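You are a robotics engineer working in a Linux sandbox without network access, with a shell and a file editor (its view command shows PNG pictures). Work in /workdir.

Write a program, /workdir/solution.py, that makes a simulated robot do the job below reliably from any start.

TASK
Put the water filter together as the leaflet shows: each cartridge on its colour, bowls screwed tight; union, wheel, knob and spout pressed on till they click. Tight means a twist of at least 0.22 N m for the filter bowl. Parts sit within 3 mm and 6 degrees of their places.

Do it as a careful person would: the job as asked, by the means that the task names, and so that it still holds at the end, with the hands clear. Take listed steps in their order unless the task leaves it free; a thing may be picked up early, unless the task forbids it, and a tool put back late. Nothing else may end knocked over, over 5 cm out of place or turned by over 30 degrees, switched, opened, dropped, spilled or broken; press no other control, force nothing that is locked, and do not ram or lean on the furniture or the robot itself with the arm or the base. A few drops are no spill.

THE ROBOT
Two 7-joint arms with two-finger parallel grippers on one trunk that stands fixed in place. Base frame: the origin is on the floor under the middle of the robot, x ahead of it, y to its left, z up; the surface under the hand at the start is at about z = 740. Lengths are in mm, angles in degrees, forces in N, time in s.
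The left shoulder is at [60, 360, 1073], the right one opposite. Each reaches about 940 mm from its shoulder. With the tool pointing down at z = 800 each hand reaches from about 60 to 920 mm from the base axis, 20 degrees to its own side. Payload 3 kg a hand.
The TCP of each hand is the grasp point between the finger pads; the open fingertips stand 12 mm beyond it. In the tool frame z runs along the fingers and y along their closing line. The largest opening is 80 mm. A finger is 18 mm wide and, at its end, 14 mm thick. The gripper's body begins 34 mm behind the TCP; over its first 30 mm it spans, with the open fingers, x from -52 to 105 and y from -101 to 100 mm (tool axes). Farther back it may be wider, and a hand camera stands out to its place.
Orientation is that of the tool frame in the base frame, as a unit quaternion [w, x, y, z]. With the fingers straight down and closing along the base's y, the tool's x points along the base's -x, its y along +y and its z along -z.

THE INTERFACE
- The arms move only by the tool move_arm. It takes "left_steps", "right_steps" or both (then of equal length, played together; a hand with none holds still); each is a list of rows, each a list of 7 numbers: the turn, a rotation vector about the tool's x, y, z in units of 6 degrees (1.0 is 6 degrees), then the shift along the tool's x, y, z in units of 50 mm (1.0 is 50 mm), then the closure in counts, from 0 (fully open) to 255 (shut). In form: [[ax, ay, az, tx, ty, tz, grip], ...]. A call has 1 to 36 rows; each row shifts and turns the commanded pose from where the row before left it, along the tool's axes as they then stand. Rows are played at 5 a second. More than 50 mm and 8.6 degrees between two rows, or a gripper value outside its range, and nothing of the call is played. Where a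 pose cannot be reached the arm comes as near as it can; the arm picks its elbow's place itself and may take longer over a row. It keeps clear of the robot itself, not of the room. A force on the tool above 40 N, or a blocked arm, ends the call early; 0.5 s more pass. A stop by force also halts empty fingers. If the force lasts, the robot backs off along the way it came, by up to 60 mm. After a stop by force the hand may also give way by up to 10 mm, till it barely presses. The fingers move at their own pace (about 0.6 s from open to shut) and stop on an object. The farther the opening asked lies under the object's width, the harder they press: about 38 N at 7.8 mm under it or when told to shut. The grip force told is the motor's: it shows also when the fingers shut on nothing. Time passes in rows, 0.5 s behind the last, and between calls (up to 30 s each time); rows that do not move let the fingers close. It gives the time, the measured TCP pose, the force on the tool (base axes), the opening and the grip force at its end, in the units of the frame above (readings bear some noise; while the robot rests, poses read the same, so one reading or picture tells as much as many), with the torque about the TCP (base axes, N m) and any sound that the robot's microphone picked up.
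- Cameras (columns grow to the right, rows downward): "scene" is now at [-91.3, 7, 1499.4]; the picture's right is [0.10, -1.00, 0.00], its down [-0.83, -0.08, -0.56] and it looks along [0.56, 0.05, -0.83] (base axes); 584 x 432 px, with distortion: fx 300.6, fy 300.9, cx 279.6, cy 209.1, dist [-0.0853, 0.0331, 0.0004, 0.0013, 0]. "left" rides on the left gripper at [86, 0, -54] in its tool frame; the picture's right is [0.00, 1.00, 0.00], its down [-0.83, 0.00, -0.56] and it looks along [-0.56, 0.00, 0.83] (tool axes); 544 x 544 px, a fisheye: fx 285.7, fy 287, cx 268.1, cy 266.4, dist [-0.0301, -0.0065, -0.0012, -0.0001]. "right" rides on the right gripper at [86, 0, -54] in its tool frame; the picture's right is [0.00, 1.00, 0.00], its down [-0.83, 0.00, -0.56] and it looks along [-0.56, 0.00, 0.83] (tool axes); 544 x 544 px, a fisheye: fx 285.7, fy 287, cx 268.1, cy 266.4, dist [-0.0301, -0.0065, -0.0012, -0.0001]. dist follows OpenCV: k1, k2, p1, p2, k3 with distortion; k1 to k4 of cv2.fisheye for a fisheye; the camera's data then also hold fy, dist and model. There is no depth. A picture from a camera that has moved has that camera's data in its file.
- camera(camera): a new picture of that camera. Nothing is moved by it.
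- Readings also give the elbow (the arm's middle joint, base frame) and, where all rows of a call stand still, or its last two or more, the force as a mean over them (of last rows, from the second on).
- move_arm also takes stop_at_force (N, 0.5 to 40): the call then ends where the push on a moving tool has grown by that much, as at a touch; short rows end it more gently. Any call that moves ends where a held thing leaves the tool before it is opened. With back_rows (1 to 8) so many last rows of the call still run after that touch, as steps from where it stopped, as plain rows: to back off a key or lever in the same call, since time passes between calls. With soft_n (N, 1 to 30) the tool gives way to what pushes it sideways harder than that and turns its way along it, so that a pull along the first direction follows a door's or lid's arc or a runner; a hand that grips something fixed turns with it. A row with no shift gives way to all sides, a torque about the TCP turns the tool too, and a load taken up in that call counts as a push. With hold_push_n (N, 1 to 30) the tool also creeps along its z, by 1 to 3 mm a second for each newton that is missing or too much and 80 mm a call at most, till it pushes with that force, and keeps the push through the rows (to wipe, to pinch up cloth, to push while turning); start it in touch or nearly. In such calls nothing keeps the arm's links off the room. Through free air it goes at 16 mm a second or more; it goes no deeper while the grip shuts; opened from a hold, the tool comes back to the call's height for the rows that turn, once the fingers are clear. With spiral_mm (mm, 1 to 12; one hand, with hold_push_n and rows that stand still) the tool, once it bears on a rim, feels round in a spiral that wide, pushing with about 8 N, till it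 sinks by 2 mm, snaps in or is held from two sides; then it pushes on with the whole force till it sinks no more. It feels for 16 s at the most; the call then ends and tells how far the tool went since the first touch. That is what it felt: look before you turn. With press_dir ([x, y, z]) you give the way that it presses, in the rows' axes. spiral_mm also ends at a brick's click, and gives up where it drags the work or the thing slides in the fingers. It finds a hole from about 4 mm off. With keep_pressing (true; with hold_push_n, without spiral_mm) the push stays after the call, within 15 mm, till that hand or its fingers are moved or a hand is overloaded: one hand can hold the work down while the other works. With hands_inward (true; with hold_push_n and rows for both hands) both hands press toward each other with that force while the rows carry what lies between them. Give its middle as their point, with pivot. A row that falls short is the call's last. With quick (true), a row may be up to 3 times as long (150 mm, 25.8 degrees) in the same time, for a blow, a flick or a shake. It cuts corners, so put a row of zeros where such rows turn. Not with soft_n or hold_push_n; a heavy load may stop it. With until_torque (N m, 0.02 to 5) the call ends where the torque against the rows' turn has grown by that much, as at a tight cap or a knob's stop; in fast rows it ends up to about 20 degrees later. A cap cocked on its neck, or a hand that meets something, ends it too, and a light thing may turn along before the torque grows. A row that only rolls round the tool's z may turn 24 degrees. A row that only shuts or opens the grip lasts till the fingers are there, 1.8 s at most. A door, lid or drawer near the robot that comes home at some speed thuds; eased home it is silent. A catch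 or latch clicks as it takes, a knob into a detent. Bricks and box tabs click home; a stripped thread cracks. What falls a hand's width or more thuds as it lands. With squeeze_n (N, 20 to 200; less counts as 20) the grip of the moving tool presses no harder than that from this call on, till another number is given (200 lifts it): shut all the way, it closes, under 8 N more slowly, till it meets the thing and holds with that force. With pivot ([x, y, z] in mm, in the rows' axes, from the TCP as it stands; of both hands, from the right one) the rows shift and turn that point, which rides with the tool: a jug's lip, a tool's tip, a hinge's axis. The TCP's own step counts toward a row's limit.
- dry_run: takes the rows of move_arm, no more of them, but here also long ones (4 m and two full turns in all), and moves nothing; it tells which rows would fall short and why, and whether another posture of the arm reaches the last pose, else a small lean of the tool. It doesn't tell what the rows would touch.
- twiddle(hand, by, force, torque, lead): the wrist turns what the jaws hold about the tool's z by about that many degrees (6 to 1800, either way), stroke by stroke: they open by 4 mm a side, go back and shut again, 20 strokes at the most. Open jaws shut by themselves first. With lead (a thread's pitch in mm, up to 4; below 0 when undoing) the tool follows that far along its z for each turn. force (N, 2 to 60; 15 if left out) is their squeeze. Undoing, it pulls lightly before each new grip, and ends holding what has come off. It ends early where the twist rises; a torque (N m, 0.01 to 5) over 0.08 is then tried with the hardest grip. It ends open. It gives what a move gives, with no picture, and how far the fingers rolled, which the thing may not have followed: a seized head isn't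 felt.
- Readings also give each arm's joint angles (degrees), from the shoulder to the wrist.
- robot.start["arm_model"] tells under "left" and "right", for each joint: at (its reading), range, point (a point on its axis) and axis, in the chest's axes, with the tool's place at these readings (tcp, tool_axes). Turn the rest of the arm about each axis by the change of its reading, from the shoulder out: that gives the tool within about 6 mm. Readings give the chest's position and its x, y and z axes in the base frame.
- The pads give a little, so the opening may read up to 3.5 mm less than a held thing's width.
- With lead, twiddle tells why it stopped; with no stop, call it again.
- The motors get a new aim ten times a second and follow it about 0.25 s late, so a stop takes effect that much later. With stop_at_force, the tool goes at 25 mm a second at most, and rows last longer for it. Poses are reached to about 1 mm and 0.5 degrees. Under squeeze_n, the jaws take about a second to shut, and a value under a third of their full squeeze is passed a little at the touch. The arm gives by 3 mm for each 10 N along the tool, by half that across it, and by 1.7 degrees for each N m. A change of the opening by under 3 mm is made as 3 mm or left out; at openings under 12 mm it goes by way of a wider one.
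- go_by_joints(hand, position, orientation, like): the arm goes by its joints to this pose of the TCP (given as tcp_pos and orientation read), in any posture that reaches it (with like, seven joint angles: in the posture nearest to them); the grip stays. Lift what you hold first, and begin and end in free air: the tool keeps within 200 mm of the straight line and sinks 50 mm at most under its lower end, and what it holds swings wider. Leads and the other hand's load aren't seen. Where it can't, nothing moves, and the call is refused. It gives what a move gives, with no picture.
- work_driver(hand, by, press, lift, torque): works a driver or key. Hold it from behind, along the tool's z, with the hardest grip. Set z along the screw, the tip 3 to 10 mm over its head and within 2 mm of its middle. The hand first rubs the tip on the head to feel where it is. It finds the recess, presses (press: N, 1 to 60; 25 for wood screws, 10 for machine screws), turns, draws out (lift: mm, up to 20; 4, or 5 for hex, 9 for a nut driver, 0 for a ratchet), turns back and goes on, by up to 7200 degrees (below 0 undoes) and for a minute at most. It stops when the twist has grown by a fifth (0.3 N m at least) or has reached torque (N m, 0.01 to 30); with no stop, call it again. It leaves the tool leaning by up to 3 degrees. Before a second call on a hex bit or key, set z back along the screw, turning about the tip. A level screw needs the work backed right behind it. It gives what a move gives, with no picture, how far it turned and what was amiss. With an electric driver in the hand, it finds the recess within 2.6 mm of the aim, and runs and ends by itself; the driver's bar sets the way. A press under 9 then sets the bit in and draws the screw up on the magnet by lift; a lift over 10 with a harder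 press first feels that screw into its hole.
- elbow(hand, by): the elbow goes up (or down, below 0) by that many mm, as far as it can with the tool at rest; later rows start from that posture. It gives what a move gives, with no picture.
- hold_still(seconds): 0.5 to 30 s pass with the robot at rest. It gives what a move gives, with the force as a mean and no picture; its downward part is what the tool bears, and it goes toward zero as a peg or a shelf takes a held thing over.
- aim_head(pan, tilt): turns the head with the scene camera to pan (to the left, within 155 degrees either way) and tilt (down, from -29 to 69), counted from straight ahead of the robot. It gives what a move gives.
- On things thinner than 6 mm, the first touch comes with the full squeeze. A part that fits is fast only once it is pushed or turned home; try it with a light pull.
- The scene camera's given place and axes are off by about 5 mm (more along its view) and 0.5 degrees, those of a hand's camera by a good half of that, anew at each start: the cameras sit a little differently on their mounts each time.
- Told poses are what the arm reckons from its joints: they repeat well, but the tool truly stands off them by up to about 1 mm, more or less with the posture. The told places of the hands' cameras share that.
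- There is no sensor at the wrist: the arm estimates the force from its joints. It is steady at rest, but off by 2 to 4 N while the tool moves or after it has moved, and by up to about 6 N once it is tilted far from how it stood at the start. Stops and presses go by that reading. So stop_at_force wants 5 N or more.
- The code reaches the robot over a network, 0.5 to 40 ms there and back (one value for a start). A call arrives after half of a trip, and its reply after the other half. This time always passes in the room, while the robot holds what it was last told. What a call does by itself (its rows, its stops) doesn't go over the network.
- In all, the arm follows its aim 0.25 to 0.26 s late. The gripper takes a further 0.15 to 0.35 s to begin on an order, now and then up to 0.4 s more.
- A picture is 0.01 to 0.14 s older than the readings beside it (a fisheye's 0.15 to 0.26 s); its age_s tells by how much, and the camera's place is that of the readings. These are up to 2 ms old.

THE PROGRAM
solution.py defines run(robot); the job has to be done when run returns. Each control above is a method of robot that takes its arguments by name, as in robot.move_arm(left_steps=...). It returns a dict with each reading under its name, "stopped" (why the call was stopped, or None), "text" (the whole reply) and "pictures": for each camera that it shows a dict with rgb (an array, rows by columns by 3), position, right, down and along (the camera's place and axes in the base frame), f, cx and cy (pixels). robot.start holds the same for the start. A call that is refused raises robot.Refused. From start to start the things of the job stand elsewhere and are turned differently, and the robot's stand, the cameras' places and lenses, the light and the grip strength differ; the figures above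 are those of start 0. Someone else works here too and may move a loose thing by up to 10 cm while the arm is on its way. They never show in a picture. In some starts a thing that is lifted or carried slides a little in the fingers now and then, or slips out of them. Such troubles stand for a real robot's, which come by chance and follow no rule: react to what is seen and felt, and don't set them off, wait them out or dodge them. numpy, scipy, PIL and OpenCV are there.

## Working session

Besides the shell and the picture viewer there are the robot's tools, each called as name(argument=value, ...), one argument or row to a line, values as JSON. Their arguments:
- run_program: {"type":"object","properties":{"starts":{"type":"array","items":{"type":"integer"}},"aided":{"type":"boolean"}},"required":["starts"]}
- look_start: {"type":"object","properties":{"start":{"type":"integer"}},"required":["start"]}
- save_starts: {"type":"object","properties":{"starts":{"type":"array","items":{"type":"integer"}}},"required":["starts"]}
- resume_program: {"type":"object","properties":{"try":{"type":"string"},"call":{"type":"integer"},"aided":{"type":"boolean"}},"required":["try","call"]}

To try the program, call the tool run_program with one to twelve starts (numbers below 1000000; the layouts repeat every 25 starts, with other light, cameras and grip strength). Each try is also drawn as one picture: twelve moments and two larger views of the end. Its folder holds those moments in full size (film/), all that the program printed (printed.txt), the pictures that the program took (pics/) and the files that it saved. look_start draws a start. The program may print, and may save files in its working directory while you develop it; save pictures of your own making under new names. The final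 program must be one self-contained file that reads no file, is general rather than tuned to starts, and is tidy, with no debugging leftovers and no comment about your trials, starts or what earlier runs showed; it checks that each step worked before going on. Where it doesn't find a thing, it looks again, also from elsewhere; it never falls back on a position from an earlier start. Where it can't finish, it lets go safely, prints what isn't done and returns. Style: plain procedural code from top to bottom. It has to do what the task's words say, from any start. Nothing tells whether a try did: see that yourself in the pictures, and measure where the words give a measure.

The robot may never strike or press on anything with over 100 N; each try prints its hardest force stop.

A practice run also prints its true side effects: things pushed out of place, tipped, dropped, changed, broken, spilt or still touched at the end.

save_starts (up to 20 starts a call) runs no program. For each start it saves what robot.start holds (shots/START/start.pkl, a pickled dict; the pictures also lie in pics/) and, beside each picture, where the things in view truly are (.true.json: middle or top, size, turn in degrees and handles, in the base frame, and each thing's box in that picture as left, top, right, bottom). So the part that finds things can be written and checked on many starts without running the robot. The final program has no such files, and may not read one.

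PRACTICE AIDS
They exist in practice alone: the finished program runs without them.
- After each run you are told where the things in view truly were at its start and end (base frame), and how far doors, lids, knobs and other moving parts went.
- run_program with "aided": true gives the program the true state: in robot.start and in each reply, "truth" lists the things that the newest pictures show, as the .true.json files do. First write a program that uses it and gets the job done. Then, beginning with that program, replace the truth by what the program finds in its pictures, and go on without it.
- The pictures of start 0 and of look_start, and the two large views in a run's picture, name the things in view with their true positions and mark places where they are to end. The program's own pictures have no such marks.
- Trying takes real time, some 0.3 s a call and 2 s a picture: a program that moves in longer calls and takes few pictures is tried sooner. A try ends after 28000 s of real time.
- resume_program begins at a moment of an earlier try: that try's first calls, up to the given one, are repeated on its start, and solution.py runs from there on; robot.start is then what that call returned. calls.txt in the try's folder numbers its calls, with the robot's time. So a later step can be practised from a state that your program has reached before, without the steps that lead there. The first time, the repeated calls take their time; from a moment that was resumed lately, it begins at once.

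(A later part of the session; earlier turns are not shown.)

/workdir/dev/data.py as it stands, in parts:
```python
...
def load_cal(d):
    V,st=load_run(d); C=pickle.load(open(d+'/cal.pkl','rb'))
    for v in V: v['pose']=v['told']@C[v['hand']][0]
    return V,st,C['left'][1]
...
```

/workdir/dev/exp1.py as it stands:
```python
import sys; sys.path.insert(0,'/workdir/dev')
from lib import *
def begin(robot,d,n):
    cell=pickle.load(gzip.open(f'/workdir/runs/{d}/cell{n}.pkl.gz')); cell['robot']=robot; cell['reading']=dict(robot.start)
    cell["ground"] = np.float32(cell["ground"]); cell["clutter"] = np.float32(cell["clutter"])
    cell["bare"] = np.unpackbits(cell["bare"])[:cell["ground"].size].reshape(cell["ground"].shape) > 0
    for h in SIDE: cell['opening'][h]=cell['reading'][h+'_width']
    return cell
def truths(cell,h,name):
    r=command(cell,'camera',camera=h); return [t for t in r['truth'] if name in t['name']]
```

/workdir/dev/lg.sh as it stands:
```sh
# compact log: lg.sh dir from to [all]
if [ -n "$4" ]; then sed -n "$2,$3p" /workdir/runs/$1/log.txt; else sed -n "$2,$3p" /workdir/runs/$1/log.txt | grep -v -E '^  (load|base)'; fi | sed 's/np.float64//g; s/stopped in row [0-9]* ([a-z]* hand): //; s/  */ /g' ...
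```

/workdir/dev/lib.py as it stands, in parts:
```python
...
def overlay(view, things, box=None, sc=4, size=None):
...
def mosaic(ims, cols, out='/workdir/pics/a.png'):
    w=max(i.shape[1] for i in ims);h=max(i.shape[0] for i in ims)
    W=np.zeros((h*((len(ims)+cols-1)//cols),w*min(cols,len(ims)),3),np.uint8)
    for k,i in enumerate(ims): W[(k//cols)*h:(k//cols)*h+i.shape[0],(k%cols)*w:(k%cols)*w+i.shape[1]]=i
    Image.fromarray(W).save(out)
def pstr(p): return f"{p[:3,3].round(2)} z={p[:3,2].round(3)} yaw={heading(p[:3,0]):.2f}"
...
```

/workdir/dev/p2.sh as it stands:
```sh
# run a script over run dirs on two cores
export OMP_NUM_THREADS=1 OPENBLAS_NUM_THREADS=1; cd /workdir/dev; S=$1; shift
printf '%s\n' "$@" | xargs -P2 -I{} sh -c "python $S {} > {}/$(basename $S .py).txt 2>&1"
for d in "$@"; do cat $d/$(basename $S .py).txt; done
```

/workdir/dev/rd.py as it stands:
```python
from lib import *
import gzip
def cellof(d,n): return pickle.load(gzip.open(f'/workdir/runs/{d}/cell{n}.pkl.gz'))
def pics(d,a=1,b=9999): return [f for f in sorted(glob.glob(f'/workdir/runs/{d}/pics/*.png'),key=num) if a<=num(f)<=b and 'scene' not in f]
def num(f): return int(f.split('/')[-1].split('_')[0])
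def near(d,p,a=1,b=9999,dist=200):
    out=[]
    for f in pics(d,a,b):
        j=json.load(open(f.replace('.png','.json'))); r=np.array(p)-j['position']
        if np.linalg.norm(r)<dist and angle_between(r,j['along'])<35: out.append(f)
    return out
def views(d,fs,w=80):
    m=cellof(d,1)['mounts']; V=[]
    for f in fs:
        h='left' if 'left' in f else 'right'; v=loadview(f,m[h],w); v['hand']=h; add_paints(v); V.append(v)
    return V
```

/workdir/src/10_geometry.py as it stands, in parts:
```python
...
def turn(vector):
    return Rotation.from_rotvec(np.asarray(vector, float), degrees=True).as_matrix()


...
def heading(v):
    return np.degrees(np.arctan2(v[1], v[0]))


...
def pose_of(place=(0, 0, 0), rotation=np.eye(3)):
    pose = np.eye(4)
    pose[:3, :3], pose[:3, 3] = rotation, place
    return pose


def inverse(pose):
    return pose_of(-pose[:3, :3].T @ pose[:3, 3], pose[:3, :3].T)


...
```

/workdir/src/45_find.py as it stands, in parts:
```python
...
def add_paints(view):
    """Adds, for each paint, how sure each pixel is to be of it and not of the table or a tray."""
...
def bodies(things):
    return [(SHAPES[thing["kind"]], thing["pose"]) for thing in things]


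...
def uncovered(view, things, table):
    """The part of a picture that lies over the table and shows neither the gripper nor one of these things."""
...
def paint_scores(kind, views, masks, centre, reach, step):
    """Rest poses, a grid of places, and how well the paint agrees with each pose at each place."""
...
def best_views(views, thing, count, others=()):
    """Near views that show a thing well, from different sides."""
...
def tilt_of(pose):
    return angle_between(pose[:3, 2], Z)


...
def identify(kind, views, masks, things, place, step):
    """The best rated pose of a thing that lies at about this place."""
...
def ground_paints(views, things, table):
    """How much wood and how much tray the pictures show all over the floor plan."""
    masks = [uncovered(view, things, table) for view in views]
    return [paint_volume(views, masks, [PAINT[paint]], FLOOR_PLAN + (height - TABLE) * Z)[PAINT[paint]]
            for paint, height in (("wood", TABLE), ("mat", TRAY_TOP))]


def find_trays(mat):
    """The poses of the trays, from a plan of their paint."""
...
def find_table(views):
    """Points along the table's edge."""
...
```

View /workdir/pics/a.png

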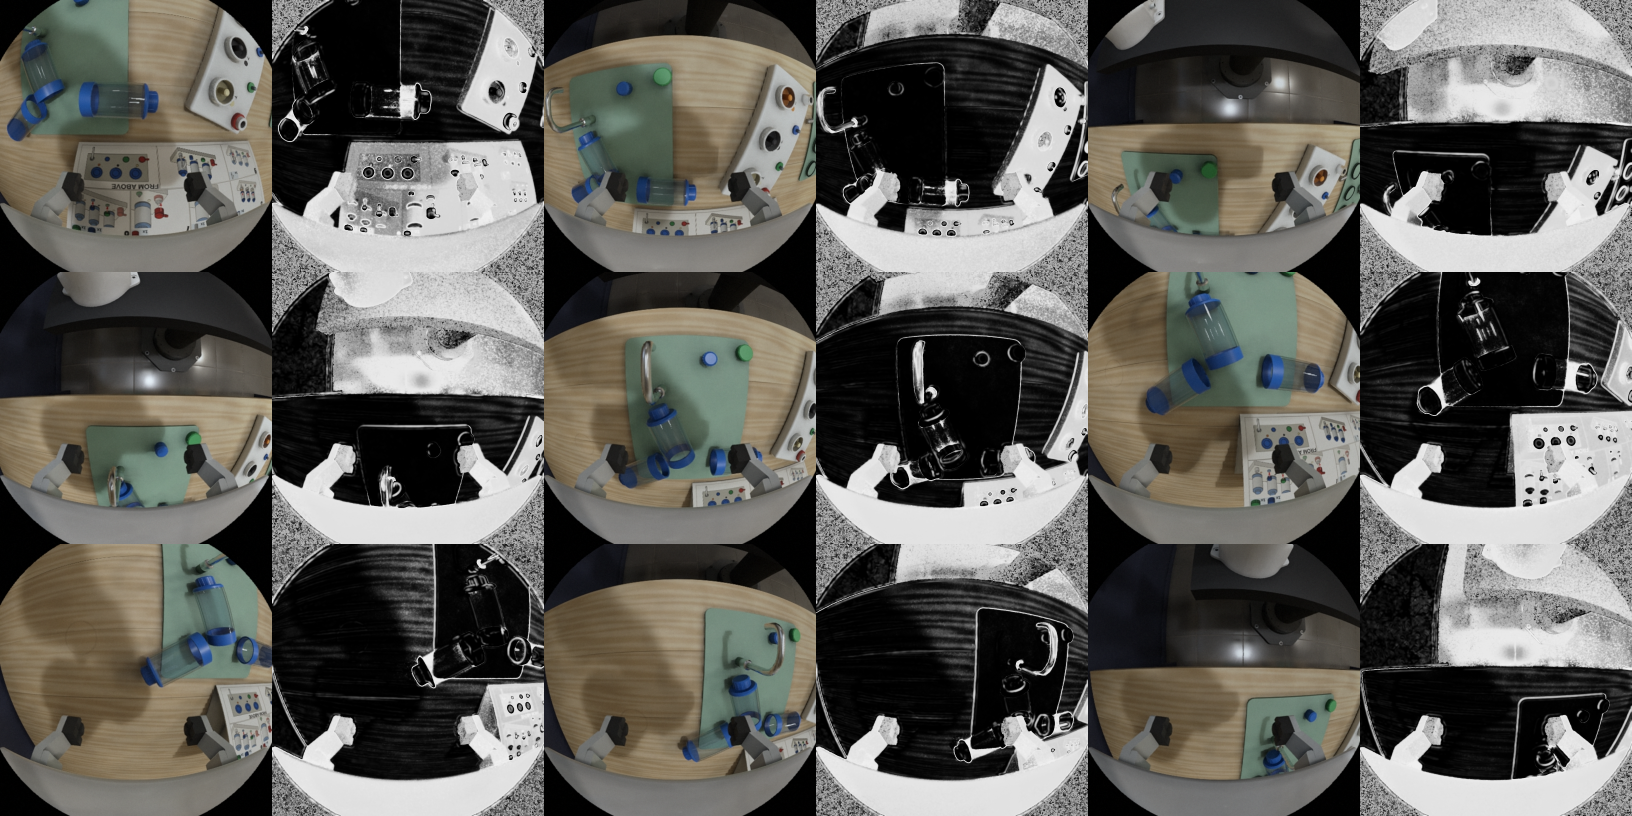

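```bash
cd /workdir/dev; cat > t_x.py <<'E'
import glob,json
for s in range(25):
    out={}
    for f in glob.glob(f'/workdir/shots/{s}/pics/*.true.json'):
        st=json.load(open(f)); st=st if isinstance(st,list) else st.get('things',st)
        for t in st:
            if any(k in t['name'] for k in ('spout','knob','strainer','tray','mat','holder')): out[t['name']]=(t.get('centre',t.get('top')),t.get('tilt'),t.get('yaw'))
    print(s,out)
E
python t_x.py | sed "s/'//g; s/\.0//g" | cut -c1-200
```

```text
0 {inlet strainer: ([608, 303, 756], 0, 114)}
1 {inlet strainer: ([514, 354, 764], 0, 76)}
2 {inlet strainer: ([488, 401, 764], 0, 23)}
3 {inlet strainer: ([483, 238, 747], 90, 7)}
4 {inlet strainer: ([338, 399, 764], 0, -58)}
5 {inlet strainer: ([588, 192, 747], 90, -6)}
6 {inlet strainer: ([306, 346, 747], 90, -88)}
7 {inlet strainer: ([367, 271, 764], 0, 104)}
8 {inlet strainer: ([613, 364, 747], 90, 85)}
9 {inlet strainer: ([556, 295, 747], 90, 7)}
10 {inlet strainer: ([435, 407, 764], 0, 130)}
11 {inlet strainer: ([520, 283, 764], 0, 71)}
12 {inlet strainer: ([343, 156, 756], 0, -69)}
13 {inlet strainer: ([355, 295, 764], 0, 146)}
14 {inlet strainer: ([345, 312, 764], 0, 56)}
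15 {inlet strainer: ([467, 295, 764], 0, -92)}
16 {inlet strainer: ([373, 123, 764], 0, 104)}
17 {inlet strainer: ([430, 416, 756], 0, -139)}
18 {inlet strainer: ([388, 444, 764], 0, 91)}
19 {inlet strainer: ([521, 428, 764], 0, 104)}
20 {inlet strainer: ([385, 561, 756], 0, 174)}
21 {inlet strainer: ([541, 159, 747], 90, -1)}
22 {inlet strainer: ([409, 284, 756], 0, 13)}
23 {inlet strainer: ([404, 307, 764], 0, 84)}
24 {inlet strainer: ([355, 459, 764], 0, 172)}
```

```bash
cd /workdir/dev; cat > t_x.py <<'E'
from rd import *
d='028_start3'
fs=pics(d,1)[:38]; V=views(d,fs); V=V[:8]+V[14:23]+V[29:]
cell=cellof(d,1); things=[t for t in cell['things'] if t['kind'] not in('spout','strainer')]
table=find_table(V)
masks=[uncovered(v,things,table) for v in V]
poses,places,scores=paint_scores('spout',V,masks,(550,100),(350,700),5)
best=scores.max(0)
peaks=np.argwhere((best == ndimage.maximum_filter(best, 5)) & (best > 0.3 * best.max()))
for p in sorted(map(tuple,peaks),key=lambda p:-best[p])[:14]:
    k=scores[:,p[0],p[1]].argmax(); print(places[p],round(float(best[p]),3),round(tilt_of(poses[k])),round(heading(poses[k][:3,0])),poses[k][2,3].round())
m=(np.abs(places[...,0]-470)<60)&(np.abs(places[...,1]+290)<60); p=np.unravel_index((best*m).argmax(),best.shape); print('near',places[p],best[p])
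t=identify('spout',V,masks,things,places[p],2.5); print(pstr(t['pose']),t['rating'],t['matched'],t['painted'])
B=best_views(V,t,4,bodies(things))
mosaic([overlay(v,bodies([t]),size=300) for v in B],4)
E
python t_x.py
```

```text
[ 295 -385] 0.423 0 8 748.0
[ 295 -330] 0.417 0 16 748.0
[ 305 -450] 0.394 0 180 748.0
[ 285 -285] 0.39 0 8 748.0
[500 775] 0.385 90 -90 757.0
[ 300 -430] 0.384 0 8 748.0
[410 800] 0.381 90 61 749.0
[ 280 -245] 0.366 0 8 748.0
[410 785] 0.363 90 61 757.0
[470 750] 0.359 90 151 749.0
[425 790] 0.322 90 -106 757.0
[ 290 -210] 0.304 0 33 740.0
[440 750] 0.303 90 172 757.0
[445 735] 0.299 0 164 748.0
near [ 455 -310] 0.18871208
[ 486.08 -308.71  749.24] z=[-0.027 -0.004  1.   ] yaw=-90.43 0.448161122011891 0.636349575025828 0.4959945
```

View /workdir/pics/a.png

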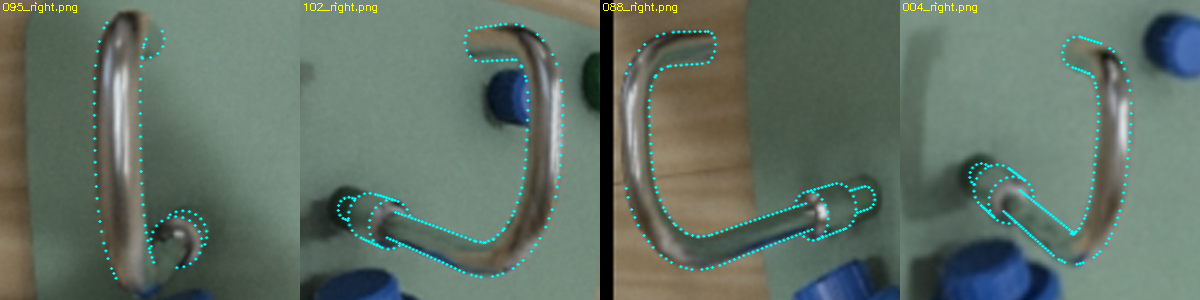

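```bash
cd /workdir/dev; ls ../runs/027_start100 ../runs/026_start101 | head -30; cat t_plan.py | head -20; for d in 026_start101 026_start102 026_start103 027_start100 027_start105 027_start106 027_start112; do ls ../runs/$d/pics | wc -l; done
```

```text
../runs/026_start101:
cal.pkl
calls.txt
data.pkl
film
film.png
log.txt
pics
printed.txt
solution.py
things.pkl

../runs/027_start100:
cal.pkl
calls.txt
data.pkl
film
film.png
log.txt
pics
printed.txt
relief.png
solution.py
t_find.txt
t_plan.txt
things.pkl
from data import *
import time
def load_cell(d):
    V,st,B=load_cal(d); S=[v for v in V if v['tag']!='calib']
    for v in S: add_paints(v)
    T=[t for t in pickle.load(open(d+'/things.pkl','rb')) if t['kind'] not in('holder','pedestal')]; T[0]['seat']=np.eye(4)
    cell={'reading':st,'arms':arm_models(st),'things':T,'base':T[0],'fitted':[]}
    cell.update(map_ground(cell,S,find_table(S))); return cell
def show(m,kind):
    if not np.isfinite(m['cost']): return 'NONE'
    t=m['from']@m['grip']; return f"{m['hand'][0]} c{m['cost']:.0f} w{m['width']:.0f} L{angle_between(m['grip'][:3,2],-Z):.0f} "+('seat' if m['seats'] else f"stop t{tilt_of(m['to']):.0f} {m['to'][:2,3].round()}")
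def dry(cell):
    for step in STEPS:
        t0=time.time(); out=[]; kind=step['kind']; seat=cell['base']['pose']@step['seat']
        for k in range(4):
            c=[t for t in cell['things'] if t['kind']==kind and 'seat' not in t]; m=plan_move(cell,c,seat); out.append(show(m,kind))
            t=m.get('thing',c[0]); t['pose']=m.get('to',t['pose'])
            if not np.isfinite(m['cost']) or m['seats']: break
        t['pose']=seat; t['seat']=step['seat']
        if len(out)>1 or m['cost']>7: print(step['name'],out,round(time.time()-t0),flush=True)
54
54
54
78
78
78
78
```

```bash
cd /workdir/dev; cat data.py; cat > t_x.py <<'E'
from data import *
d=sys.argv[1]
V,st,B=load_cal(d); S=[v for v in V if v['tag']!='calib']
for v in S: add_paints(v)
T=pickle.load(open(d+'/things.pkl','rb'))
wood,mat=ground_paints(S,[t for t in T if t['kind'] in SHAPES],find_table(S)); trays=find_trays(mat)
for t in T:
    if t['kind'] in('spout','knob','wheel'):
        tr=min(trays,key=lambda p:np.linalg.norm((p-t['pose'])[:2,3]))
        if tr[0,0]<0: tr=tr@pose_of(rotation=turn(Z*180))
        print(d[-12:],t['kind'],round(t['rating'],2),pstr(inverse(tr)@t['pose']))
E
sh p2.sh t_x.py ../runs/026_start101 ../runs/026_start102 ../runs/026_start103 ../runs/027_start100 ../runs/027_start105 ../runs/027_start106 ../runs/027_start112 | cut -c1-150
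```

```text
from lib import *
import os
def hand_thing(T,w=80): return ({'faces':np.zeros((0,11)),'boxes':hand_boxes(w)[:7],'middle':np.zeros(3),'radius':1e4},T)
def load_run(d):
    D=pickle.load(open(d+'/data.pkl','rb')); fs=[f for f in sorted(glob.glob(d+'/pics/*.png')) if '/000_' not in f]
    V=[]
    for f,m in zip(fs,D['views']):
        pic=dict(m['pic']); pic['rgb']=np.array(Image.open(f).convert('RGB'))
        v=make_view(pic,m['tool'],80); v['name']=f.split('/')[-1]; v['tag']=m['tag']; v['hand']=m['hand']; V.append(v)
    return V,D['start']
def load_cal(d):
    V,st=load_run(d); C=pickle.load(open(d+'/cal.pkl','rb'))
    for v in V: v['pose']=v['told']@C[v['hand']][0]
    return V,st,C['left'][1]
KIND={'bowl seal':'seal','sediment cartridge':'cream','carbon cartridge':'black','mineral cartridge':'orange','centring disc':'disc','filter bowl':'bowl','inlet strainer':'strainer','hose union':'union','month wheel':'wheel','flow knob':'knob','filter base':'base'}
def ortho(V,centre,yaw,half,z,step=1.0,k=5):
    g=grid(np.arange(-half[0],half[0],step),np.arange(-half[1],half[1],step),[0.])[:,:,0]; P=apply(pose_of([*centre[:2],z],turn(Z*yaw)),g)
    C=[];W=[]
    for v in V:
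        px=project(v,P); C.append(lookup(v['image'],px)); W.append(lookup(v['clear'],px)/((P-v['pose'][:3,3])**2).sum(-1))
    C=np.array(C);W=np.array(W); o=np.argsort(-W,0)[:k]
    return np.median(np.take_along_axis(C,o[...,None],0),0).clip(0,255).astype(np.uint8)
026_start101 wheel 0.61 [11.06  7.22  0.33] z=[-0.027 -0.001  1.   ] yaw=3.69
026_start101 knob 0.75 [-0.35 83.06 -0.92] z=[-0.033  0.031  0.999] yaw=3.72
026_start101 spout 0.21 [-61.07 360.98   2.05] z=[-0.006 -0.006  1.   ] yaw=-24.26
026_start102 wheel 0.49 [112.89 114.44  -1.93] z=[-0.004  0.221  0.975] yaw=54.92
026_start102 knob 0.57 [80.36 27.09 -1.06] z=[-0.043  0.008  0.999] yaw=-8.32
026_start102 spout 0.27 [ 244.15 -172.79    1.36] z=[-0.004  0.008  1.   ] yaw=14.44
026_start103 wheel 0.61 [-131.76  104.7     2.22] z=[-0.111 -0.07   0.991] yaw=-79.08
026_start103 knob 0.6 [-114.48   34.09    1.38] z=[-0.046  0.022  0.999] yaw=-131.03
026_start103 spout 0.34 [-59.75 -48.93   1.64] z=[-0.03  -0.003  1.   ] yaw=-89.75
027_start100 wheel 0.61 [  47.77 -129.94   -4.22] z=[-0.015 -0.29   0.957] yaw=-139.35
027_start100 knob 0.59 [-87.3    7.27  -1.23] z=[-0.007  0.017  1.   ] yaw=0.01
027_start100 spout 0.49 [-60.65 -51.2    0.35] z=[-0.022  0.005  1.   ] yaw=-90.20
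027_start105 wheel 0.45 [  6.76 -62.41  -0.41] z=[0.005 0.018 1.   ] yaw=4.03
027_start105 knob 0.62 [149.47  28.7   -1.02] z=[-0.041  0.022  0.999] yaw=4.09
027_start105 spout 0.47 [-59.48 -49.53   1.25] z=[-0.022  0.002  1.   ] yaw=-90.25
027_start106 wheel 0.57 [-100.43  107.86   -0.32] z=[-0.012 -0.017  1.   ] yaw=-88.60
027_start106 knob 0.45 [-64.67   4.92  -0.99] z=[-0.005  0.034  0.999] yaw=4.79
027_start106 spout 0.42 [-59.74 -49.36   1.45] z=[-0.02  0.    1.  ] yaw=-90.45
027_start112 wheel 0.49 [-75.2   10.45   0.1 ] z=[-0.063  0.046  0.997] yaw=125.12
027_start112 knob 0.56 [-153.09   18.04   -0.52] z=[0.011 0.017 1.   ] yaw=-49.54
027_start112 spout 0.44 [-58.5  -48.62   1.99] z=[-0.025 -0.007  1.   ] yaw=-90.28
```

```bash
cd /workdir; cat solution.py | head -60; sh dev/lg.sh 028_start1 260 400 | head -70; python - <<'E'
import json,glob
st=json.load(open(glob.glob('/workdir/shots/12/pics/*scene*.true.json')[0])); print(st if isinstance(st,dict) and len(str(st))<300 else str(st)[:700])
E
```

```text
import sys; sys.path.insert(0,'/workdir/dev')
from exp1 import *
def run(robot):
    cell=begin(robot,'028_start1',11); h='right'
    thing=[t for t in cell['things'] if t['kind']=='bowl' and 'seat' not in t][0]
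    t0=tool_of(cell,h); rng=np.random.default_rng(1)
    def bowl(): return min(truths(cell,h,'bowl'),key=lambda t:np.linalg.norm(np.array(t['centre'])-middle_of(thing)))
    for k,hh in enumerate([57]*5+[90]*7+[97]*7):
        v=take_view(cell,h); thing.update(settle(thing,[v],cell['things'],1))
        c=apply(thing['pose'],[0,0,hh]); c[2]=776.5; g=pose_of(c,t0[:3,:3]); set_jaws(cell,h,72)
        follow(cell,h,line(tool_of(cell,h),shifted(g,Z*50))+line(shifted(g,Z*50),g,8)); set_jaws(cell,h,0); w=cell['reading'][h+'_width']
        up=pose_of(c+Z*25,g[:3,:3]@turn(X*rng.uniform(-6,6)))
        follow(cell,h,line(g,up,8),rest=8); tilt=bowl()['tilt']; w2=cell['reading'][h+'_width']
        feel_to(cell,h,shifted(up,-Z*30),6,2.5); set_jaws(cell,h,71); back_off(cell,h,45,rest=3); b=bowl()
        note(hh,w,w2,tilt,b['centre'],'STUCK' if b['centre'][2]>790 else '')
        if b['centre'][2]>790:
            feel_to(cell,h,shifted(tool_of(cell,h),-Z*50),10,3); set_jaws(cell,h,0); set_jaws(cell,h,80); back_off(cell,h,45,rest=3); b=bowl(); note('  regrip',b['centre'])
        if b['centre'][2]>790:
            feel_to(cell,h,shifted(tool_of(cell,h),-Z*60),25,3); back_off(cell,h,45,rest=3); b=bowl(); note('  pushed',b['centre'])
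        if b['centre'][2]>790: break
        follow(cell,h,line(tool_of(cell,h),pose_of(tool_of(cell,h)[:3,3]+Z*15,t0[:3,:3])),rest=4)
 ! twiddle None the twist at the wrist rose to the torque asked for
 twiddle [464.1 96.7 896.4] 735.0 7 the twist at the wrist rose to the torque asked for [-0.11, -0.04, 0.01]
 ! twiddle None the twist at the wrist rose to the torque asked for
 twiddle [464.1 96.3 896.4] 0.0 2 the twist at the wrist rose to the torque asked for [-0.1, -0.19, -0.05]
 seen [ 0.6 -1. -1.4] r0.51 d1.0 t0/0
== bowl 3 call 497
inspect right bowl r0.46 d1.2 t90/90
bowl 3 right cost 18.5 lean 90.0 [535.6 -43.6 768.4] t 1220.8 1486
 pregrasp r0.44 d1.3 t90/90 moved [-0.1 -0.1 -0. ] paint 0.8 0.8
 down [ 0. 0.6 -0.2] None
 shut 55.6 37.6 of 57.0
 put down [-0.1 0.3 -0.1] 55.8
inspect right bowl r0.07 d82.7 t91/90
nothing seen 1 13.4
 ! move_arm thud None
bowl ['r0.49 d0.6 t0/0', 'r0.12 d645.3 t0/0']
union ['r0.62 d0.9 t0/0 y0']
wheel ['r0.53 d1.1 t1/0']
knob ['r0.62 [496, -206, 760] t2', 'r0.30 [432, 753, 760] t15']
spout ['r0.35 [399, -333, 814] t1', 'r0.31 [421, 748, 752] t90']
strainer ['r0.45 d1.3 t1/0', 'r0.28 d428.7 t92/0']
inspect left bowl r0.46 d1.1 t0/0
bowl 3 left cost 0.0 lean 0.0 seat t 1423.6 1747
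 pregrasp r0.46 d1.2 t0/0 moved [ 0.1 0.1 -0.1] paint 0.8 0.8
 down [-0.4 0.4 -0.4] None
 shut 33.1 37.0 of 34.4
 insert [-0.1 -0.7 4.1] [-1.8, 1.1, 1.9] 0
 ! twiddle None the twist at the wrist rose to the torque asked for
 twiddle [555.7 111. 894.9] 705.0 7 the twist at the wrist rose to the torque asked for [-0.11, -0.17, -0.04]
 ! twiddle None the twist at the wrist rose to the torque asked for
 twiddle [555.7 110.8 894.9] 1.0 2 the twist at the wrist rose to the torque asked for [-0.06, -0.2, 0.01]
 seen [ 0. -0.9 -1.4] r0.41 d0.7 t0/0
== strainer call 595
inspect left strainer r0.34 d0.8 t2/0
strainer left cost 3.0 lean 20.0 seat t 1538.8 1947
 pregrasp r0.34 d1.0 t2/0 moved [ 0.1 -0. 0.3] paint 0.6 0.7
 down [ 0.3 -0. 0. ] None
 shut 12.8 37.0 of 13.5
 insert [ 0.6 -0.8 -1.4] [-2.4, 2.4, 4.4] 0
 seen [-1.8 -0.1 4.5] r0.50 d6.4 t3/0
END ['strainer', 'union', 'wheel', 'knob', 'spout'] 1801.2 2227
{'time_s': 0.0, 'things': [{'name': 'filter base', 'centre': [327.0, -40.0, 770.0], 'size': [300.0, 140.0, 60.0], 'yaw': -78.0, 'tilt': 0, 'foot_top_z': [740.0, 800.0], 'box': [226, 173, 343, 244]}, {'name': 'bowl seal', 'centre': [380.0, 213.0, 758.0], 'size': [58.0, 58.0, 5.0], 'yaw': -90.0, 'tilt': 0, 'foot_top_z': [756.0, 761.0], 'box': [184, 186, 205, 204]}, {'name': 'sediment cartridge', 'centre': [305.0, 466.0, 758.0], 'size': [37.0, 37.0, 85.0], 'yaw': 8.0, 'tilt': 90, 'foot_top_z': [732.0, 784.0], 'box': [83, 213, 120, 233]}, {'name': 'centring disc', 'centre': [402.0, 312.0, 759.0], 'size': [42.0, 42.0, 22.0], 'yaw': 5.0, 'tilt': 37, 'foot_top_z': [733.0, 786.0], 'box': [153, 183, 
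```

```bash
cd /workdir; for d in 029 030; do echo == $d; cat runs/${d}_start1/solution.py | cut -c1-260; cat runs/${d}_start1/log.txt | cut -c1-160 | head -20; done; tail -32 runs/028_start1/log.txt | head -22 | cut -c1-140; sh dev/lg.sh 028_start3 1 200 | tail -42
```

```text
== 029
import sys; sys.path.insert(0,'/workdir/dev')
from exp1 import *
def run(robot):
    cell=begin(robot,'028_start1',1); h='left'; step=STEPS[1]
    v=take_view(cell,h); measure_base(cell,h,v); seat=cell['base']['pose']@step['seat']
    note(tool_of(cell,h)[:3,3]-seat[:3,3], truths(cell,h,'seal'))
    tool=pressing_pose(cell,h,'seal',seat); set_jaws(cell,h,51.5); hover(cell,h,tool,20)
    for k in range(22):
        r=follow(cell,h,[shifted(tool_of(cell,h),-Z*(1.5+max(0,cell['reading'][h+'_wrist_force'][2])*.3))],rest=2)
        note(tool_of(cell,h)[:3,3]-tool[:3,3],r[h+'_wrist_force'],r[h+'_wrist_torque'],r[h+'_width'],r['stopped'])
        if r['stopped']: break
    back_off(cell,h,35,rest=4); note(truths(cell,h,'seal'))
  base [1.4 1.4 0.7] 0.3 [0.71, 0.71]
[ 0.1 -0.8 68. ] [{'name': 'bowl seal', 'centre': [374.0, 84.0, 777.0], 'size': [58.0, 58.0, 5.0], 'yaw': 146.0, 'tilt': 0, 'foot_top_z': [775.0, 780.0]}, {'nam
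[-0.   0.7 17.4] [-0.3, 0.5, 1.2] [-0.05, -0.04, 0.13] 52.0 None
[-0.   0.6 16.9] [-1.0, 1.2, 4.8] [-0.09, 0.07, 0.11] 52.0 None
[ 0.2  0.6 16.5] [-2.2, 3.0, 10.6] [-0.08, 0.25, 0.08] 52.4 None
[ 0.4  0.4 16.1] [-4.7, 6.0, 20.7] [0.01, 0.55, 0.04] 52.6 None
   ! move_arm None stopped in row 3 (left hand): the force on the tool passed its limit at 44 N (the readings are from after the stop); the commanded pose is no
[ 2.2  0.1 16.2] [-0.1, 1.2, 2.4] [-0.13, 0.0, 0.01] 52.0 stopped in row 3 (left hand): the force on the tool passed its limit at 44 N (the readings are from af
[{'name': 'bowl seal', 'centre': [374.0, 84.0, 777.0], 'size': [58.0, 58.0, 5.0], 'yaw': 146.0, 'tilt': 0, 'foot_top_z': [775.0, 780.0]}, {'name': 'bowl seal', 
== 030
import sys; sys.path.insert(0,'/workdir/dev')
from exp1 import *
def run(robot):
    cell=begin(robot,'028_start1',1); h='left'; step=STEPS[1]
    v=take_view(cell,h); measure_base(cell,h,v); seat=cell['base']['pose']@step['seat']
    tool=pressing_pose(cell,h,'seal',seat); set_jaws(cell,h,51.5); hover(cell,h,tool,19)
    def st(r): note(tool_of(cell,h)[:3,3]-tool[:3,3],r[h+'_wrist_force'],r[h+'_width'],r['time_s'],r['stopped'])
    for push in (8,14,20,26):
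        t=tool_of(cell,h); c=np.r_[tool[:2,3],t[2,3]]
        path=[pose_of(c+turn(Z*a)@[1.2,0,0],t[:3,:3]) for a in range(0,720,60)]+[pose_of(c,t[:3,:3])]
        st(follow(cell,h,path,hold_push_n=push))
    back_off(cell,h,35,rest=4); note([(t['centre'],t['tilt']) for t in truths(cell,h,'seal')])
    for k in range(3):
        v=view_from(cell,h,tool_pose(seat[:3,3]+[0,0,40],k*60,25)); ims=crop(v,seat[:3,3]+[0,0,10],36,400,.6); Image.fromarray(ims).save(f'ring{k}.png')
  base [1.4 1.2 0.8] 0.2 [0.7, 0.7]
[ 0.4 -0.3 16.4] [-0.6, 2.4, 8.1] 52.0 312.3 None
[ 0.4 -0.4 16.1] [-1.3, 4.9, 15.0] 52.0 315.4 None
[ 0.2 -0.5 15.9] [-3.4, 4.1, 22.0] 52.0 318.6 None
[-0.  -0.8 -0.9] [-5.4, 4.0, 26.1] 52.2 321.7 None
  load [-0.9 -0.6  1.1] [-0.7  0.5  0. ] 0.6
  load is r0.00 d1.5 t1/1 w 33.1
  base [0.7 1.  1.7] 0.2 [np.float64(0.59), np.float64(0.6)]
  load [-0.4 -0.  -0. ] [ 0.1  0.  -0. ] 0.5
  load [-0.8  0.   1. ] [ 0.1  0.1 -0. ] 0.6
  load is r0.00 d1.7 t0/0 w 33.1
  base [ 0.1 -0.6 -0.4] -0.3 [np.float64(0.46), np.float64(0.48)]
 insert [-0.1 -0.7  4.1] [-1.8, 1.1, 1.9] 0
   ! twiddle None the twist at the wrist rose to the torque asked for
 twiddle [555.7 111.  894.9] 705.0 7 the twist at the wrist rose to the torque asked for [-0.11, -0.17, -0.04]
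   ! twiddle None the twist at the wrist rose to the torque asked for
 twiddle [555.7 110.8 894.9] 1.0 2 the twist at the wrist rose to the torque asked for [-0.06, -0.2, 0.01]
  base [ 0.3 -0.1  0.4] 0.3 [np.float64(0.49), np.float64(0.5)]
 seen [ 0.  -0.9 -1.4] r0.41 d0.7 t0/0
== strainer call 595
inspect left strainer r0.34 d0.8 t2/0
strainer left cost 3.0 lean 20.0 seat t 1538.8 1947
 pregrasp r0.34 d1.0 t2/0 moved [ 0.1 -0.   0.3] paint 0.6 0.7
 down [ 0.3 -0.   0. ] None
 shut 12.8 37.0 of 13.5
  load [0.1 0.6 0. ] [-0.3  0.4 -0. ] 0.4
  load [ 1.3  0.2 -2.2] [-1.1  1.7  0. ] 0.5
 insert [ 0.9 0.1 -0.1] [-0.2, 1.2, 0.8] 0
 seen [ 0.3 -0.3 -0.6] r0.59 d1.1 t0/0
== disc 1 call 249
inspect left disc r0.51 d0.9 t0/0
disc 1 left cost 2.5 lean 0.0 seat t 522.4 600
 pregrasp r0.51 d1.0 t0/0 moved [-0. 0. 0.1] paint 0.8 0.8
 down [ 0.6 -0.5 0. ] None
 shut 40.6 40.8 of 41.8
 host [-0. 0.3 0. ] 0.5
 host [0.6 0.3 0. ] 0.4
 insert [ 0.1 -1.1 0.9] [0.2, 0.9, 2.0] 0
 seen [0.3 0.1 0.1] r0.50 d1.6 t0/0
== disc 2 call 268
inspect left disc r0.49 d1.2 t4/5
disc 2 left cost 2.9 lean 10.0 seat t 559.5 636
 pregrasp r0.44 d1.1 t4/5 moved [ 0.1 0.1 -0.1] paint 0.8 0.8
 down [-0.6 -0.9 -0.1] None
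 shut 40.3 40.8 of 41.8
 host [-0.4 0.4 0. ] 0.6
 host [-0.6 0.3 0. ] 0.5
 insert [0.4 0. 0.1] [1.8, -0.9, 1.0] 0
 seen [-0.7 0.4 -0.4] r0.44 d0.6 t0/0
== disc 3 call 287
inspect left disc r0.39 d1.5 t3/3
disc 3 left cost 2.5 lean 0.0 seat t 597.7 675
 pregrasp r0.42 d1.3 t2/3 moved [-0.2 0.1 0.2] paint 0.7 0.7
 down [ 0.4 -0.1 0.1] None
 shut 40.3 41.1 of 41.8
 host [0.4 0.4 0. ] 0.6
 host [0.5 0.2 0. ] 0.6
 insert [ 0. -0.3 0.7] [0.0, -1.4, 0.2] 0
 seen [ 1. -0.5 -0. ] r0.60 d1.6 t0/0
== bowl 1 call 306
inspect right bowl r0.54 d1.5 t90/91
bowl 1 right cost 11.4 lean 50.0 [528. -68. 740.] t 645.7 723
 pregrasp r0.54 d1.5 t90/91 moved [0. 0. 0.] paint 0.9 0.9
 down [ 0.4 0.2 -0.6] None
 shut 55.9 41.1 of 57.0
 put down [ 0.9 -0.6 0.8] 55.9
inspect left bowl r0.52 d1.1 t0/0
bowl 1 left cost 0.0 lean 0.0 seat t 692.5 772
 pregrasp r0.48 d1.1 t0/0 moved [-0. -0.1 -0.1] paint 0.8 0.7
```

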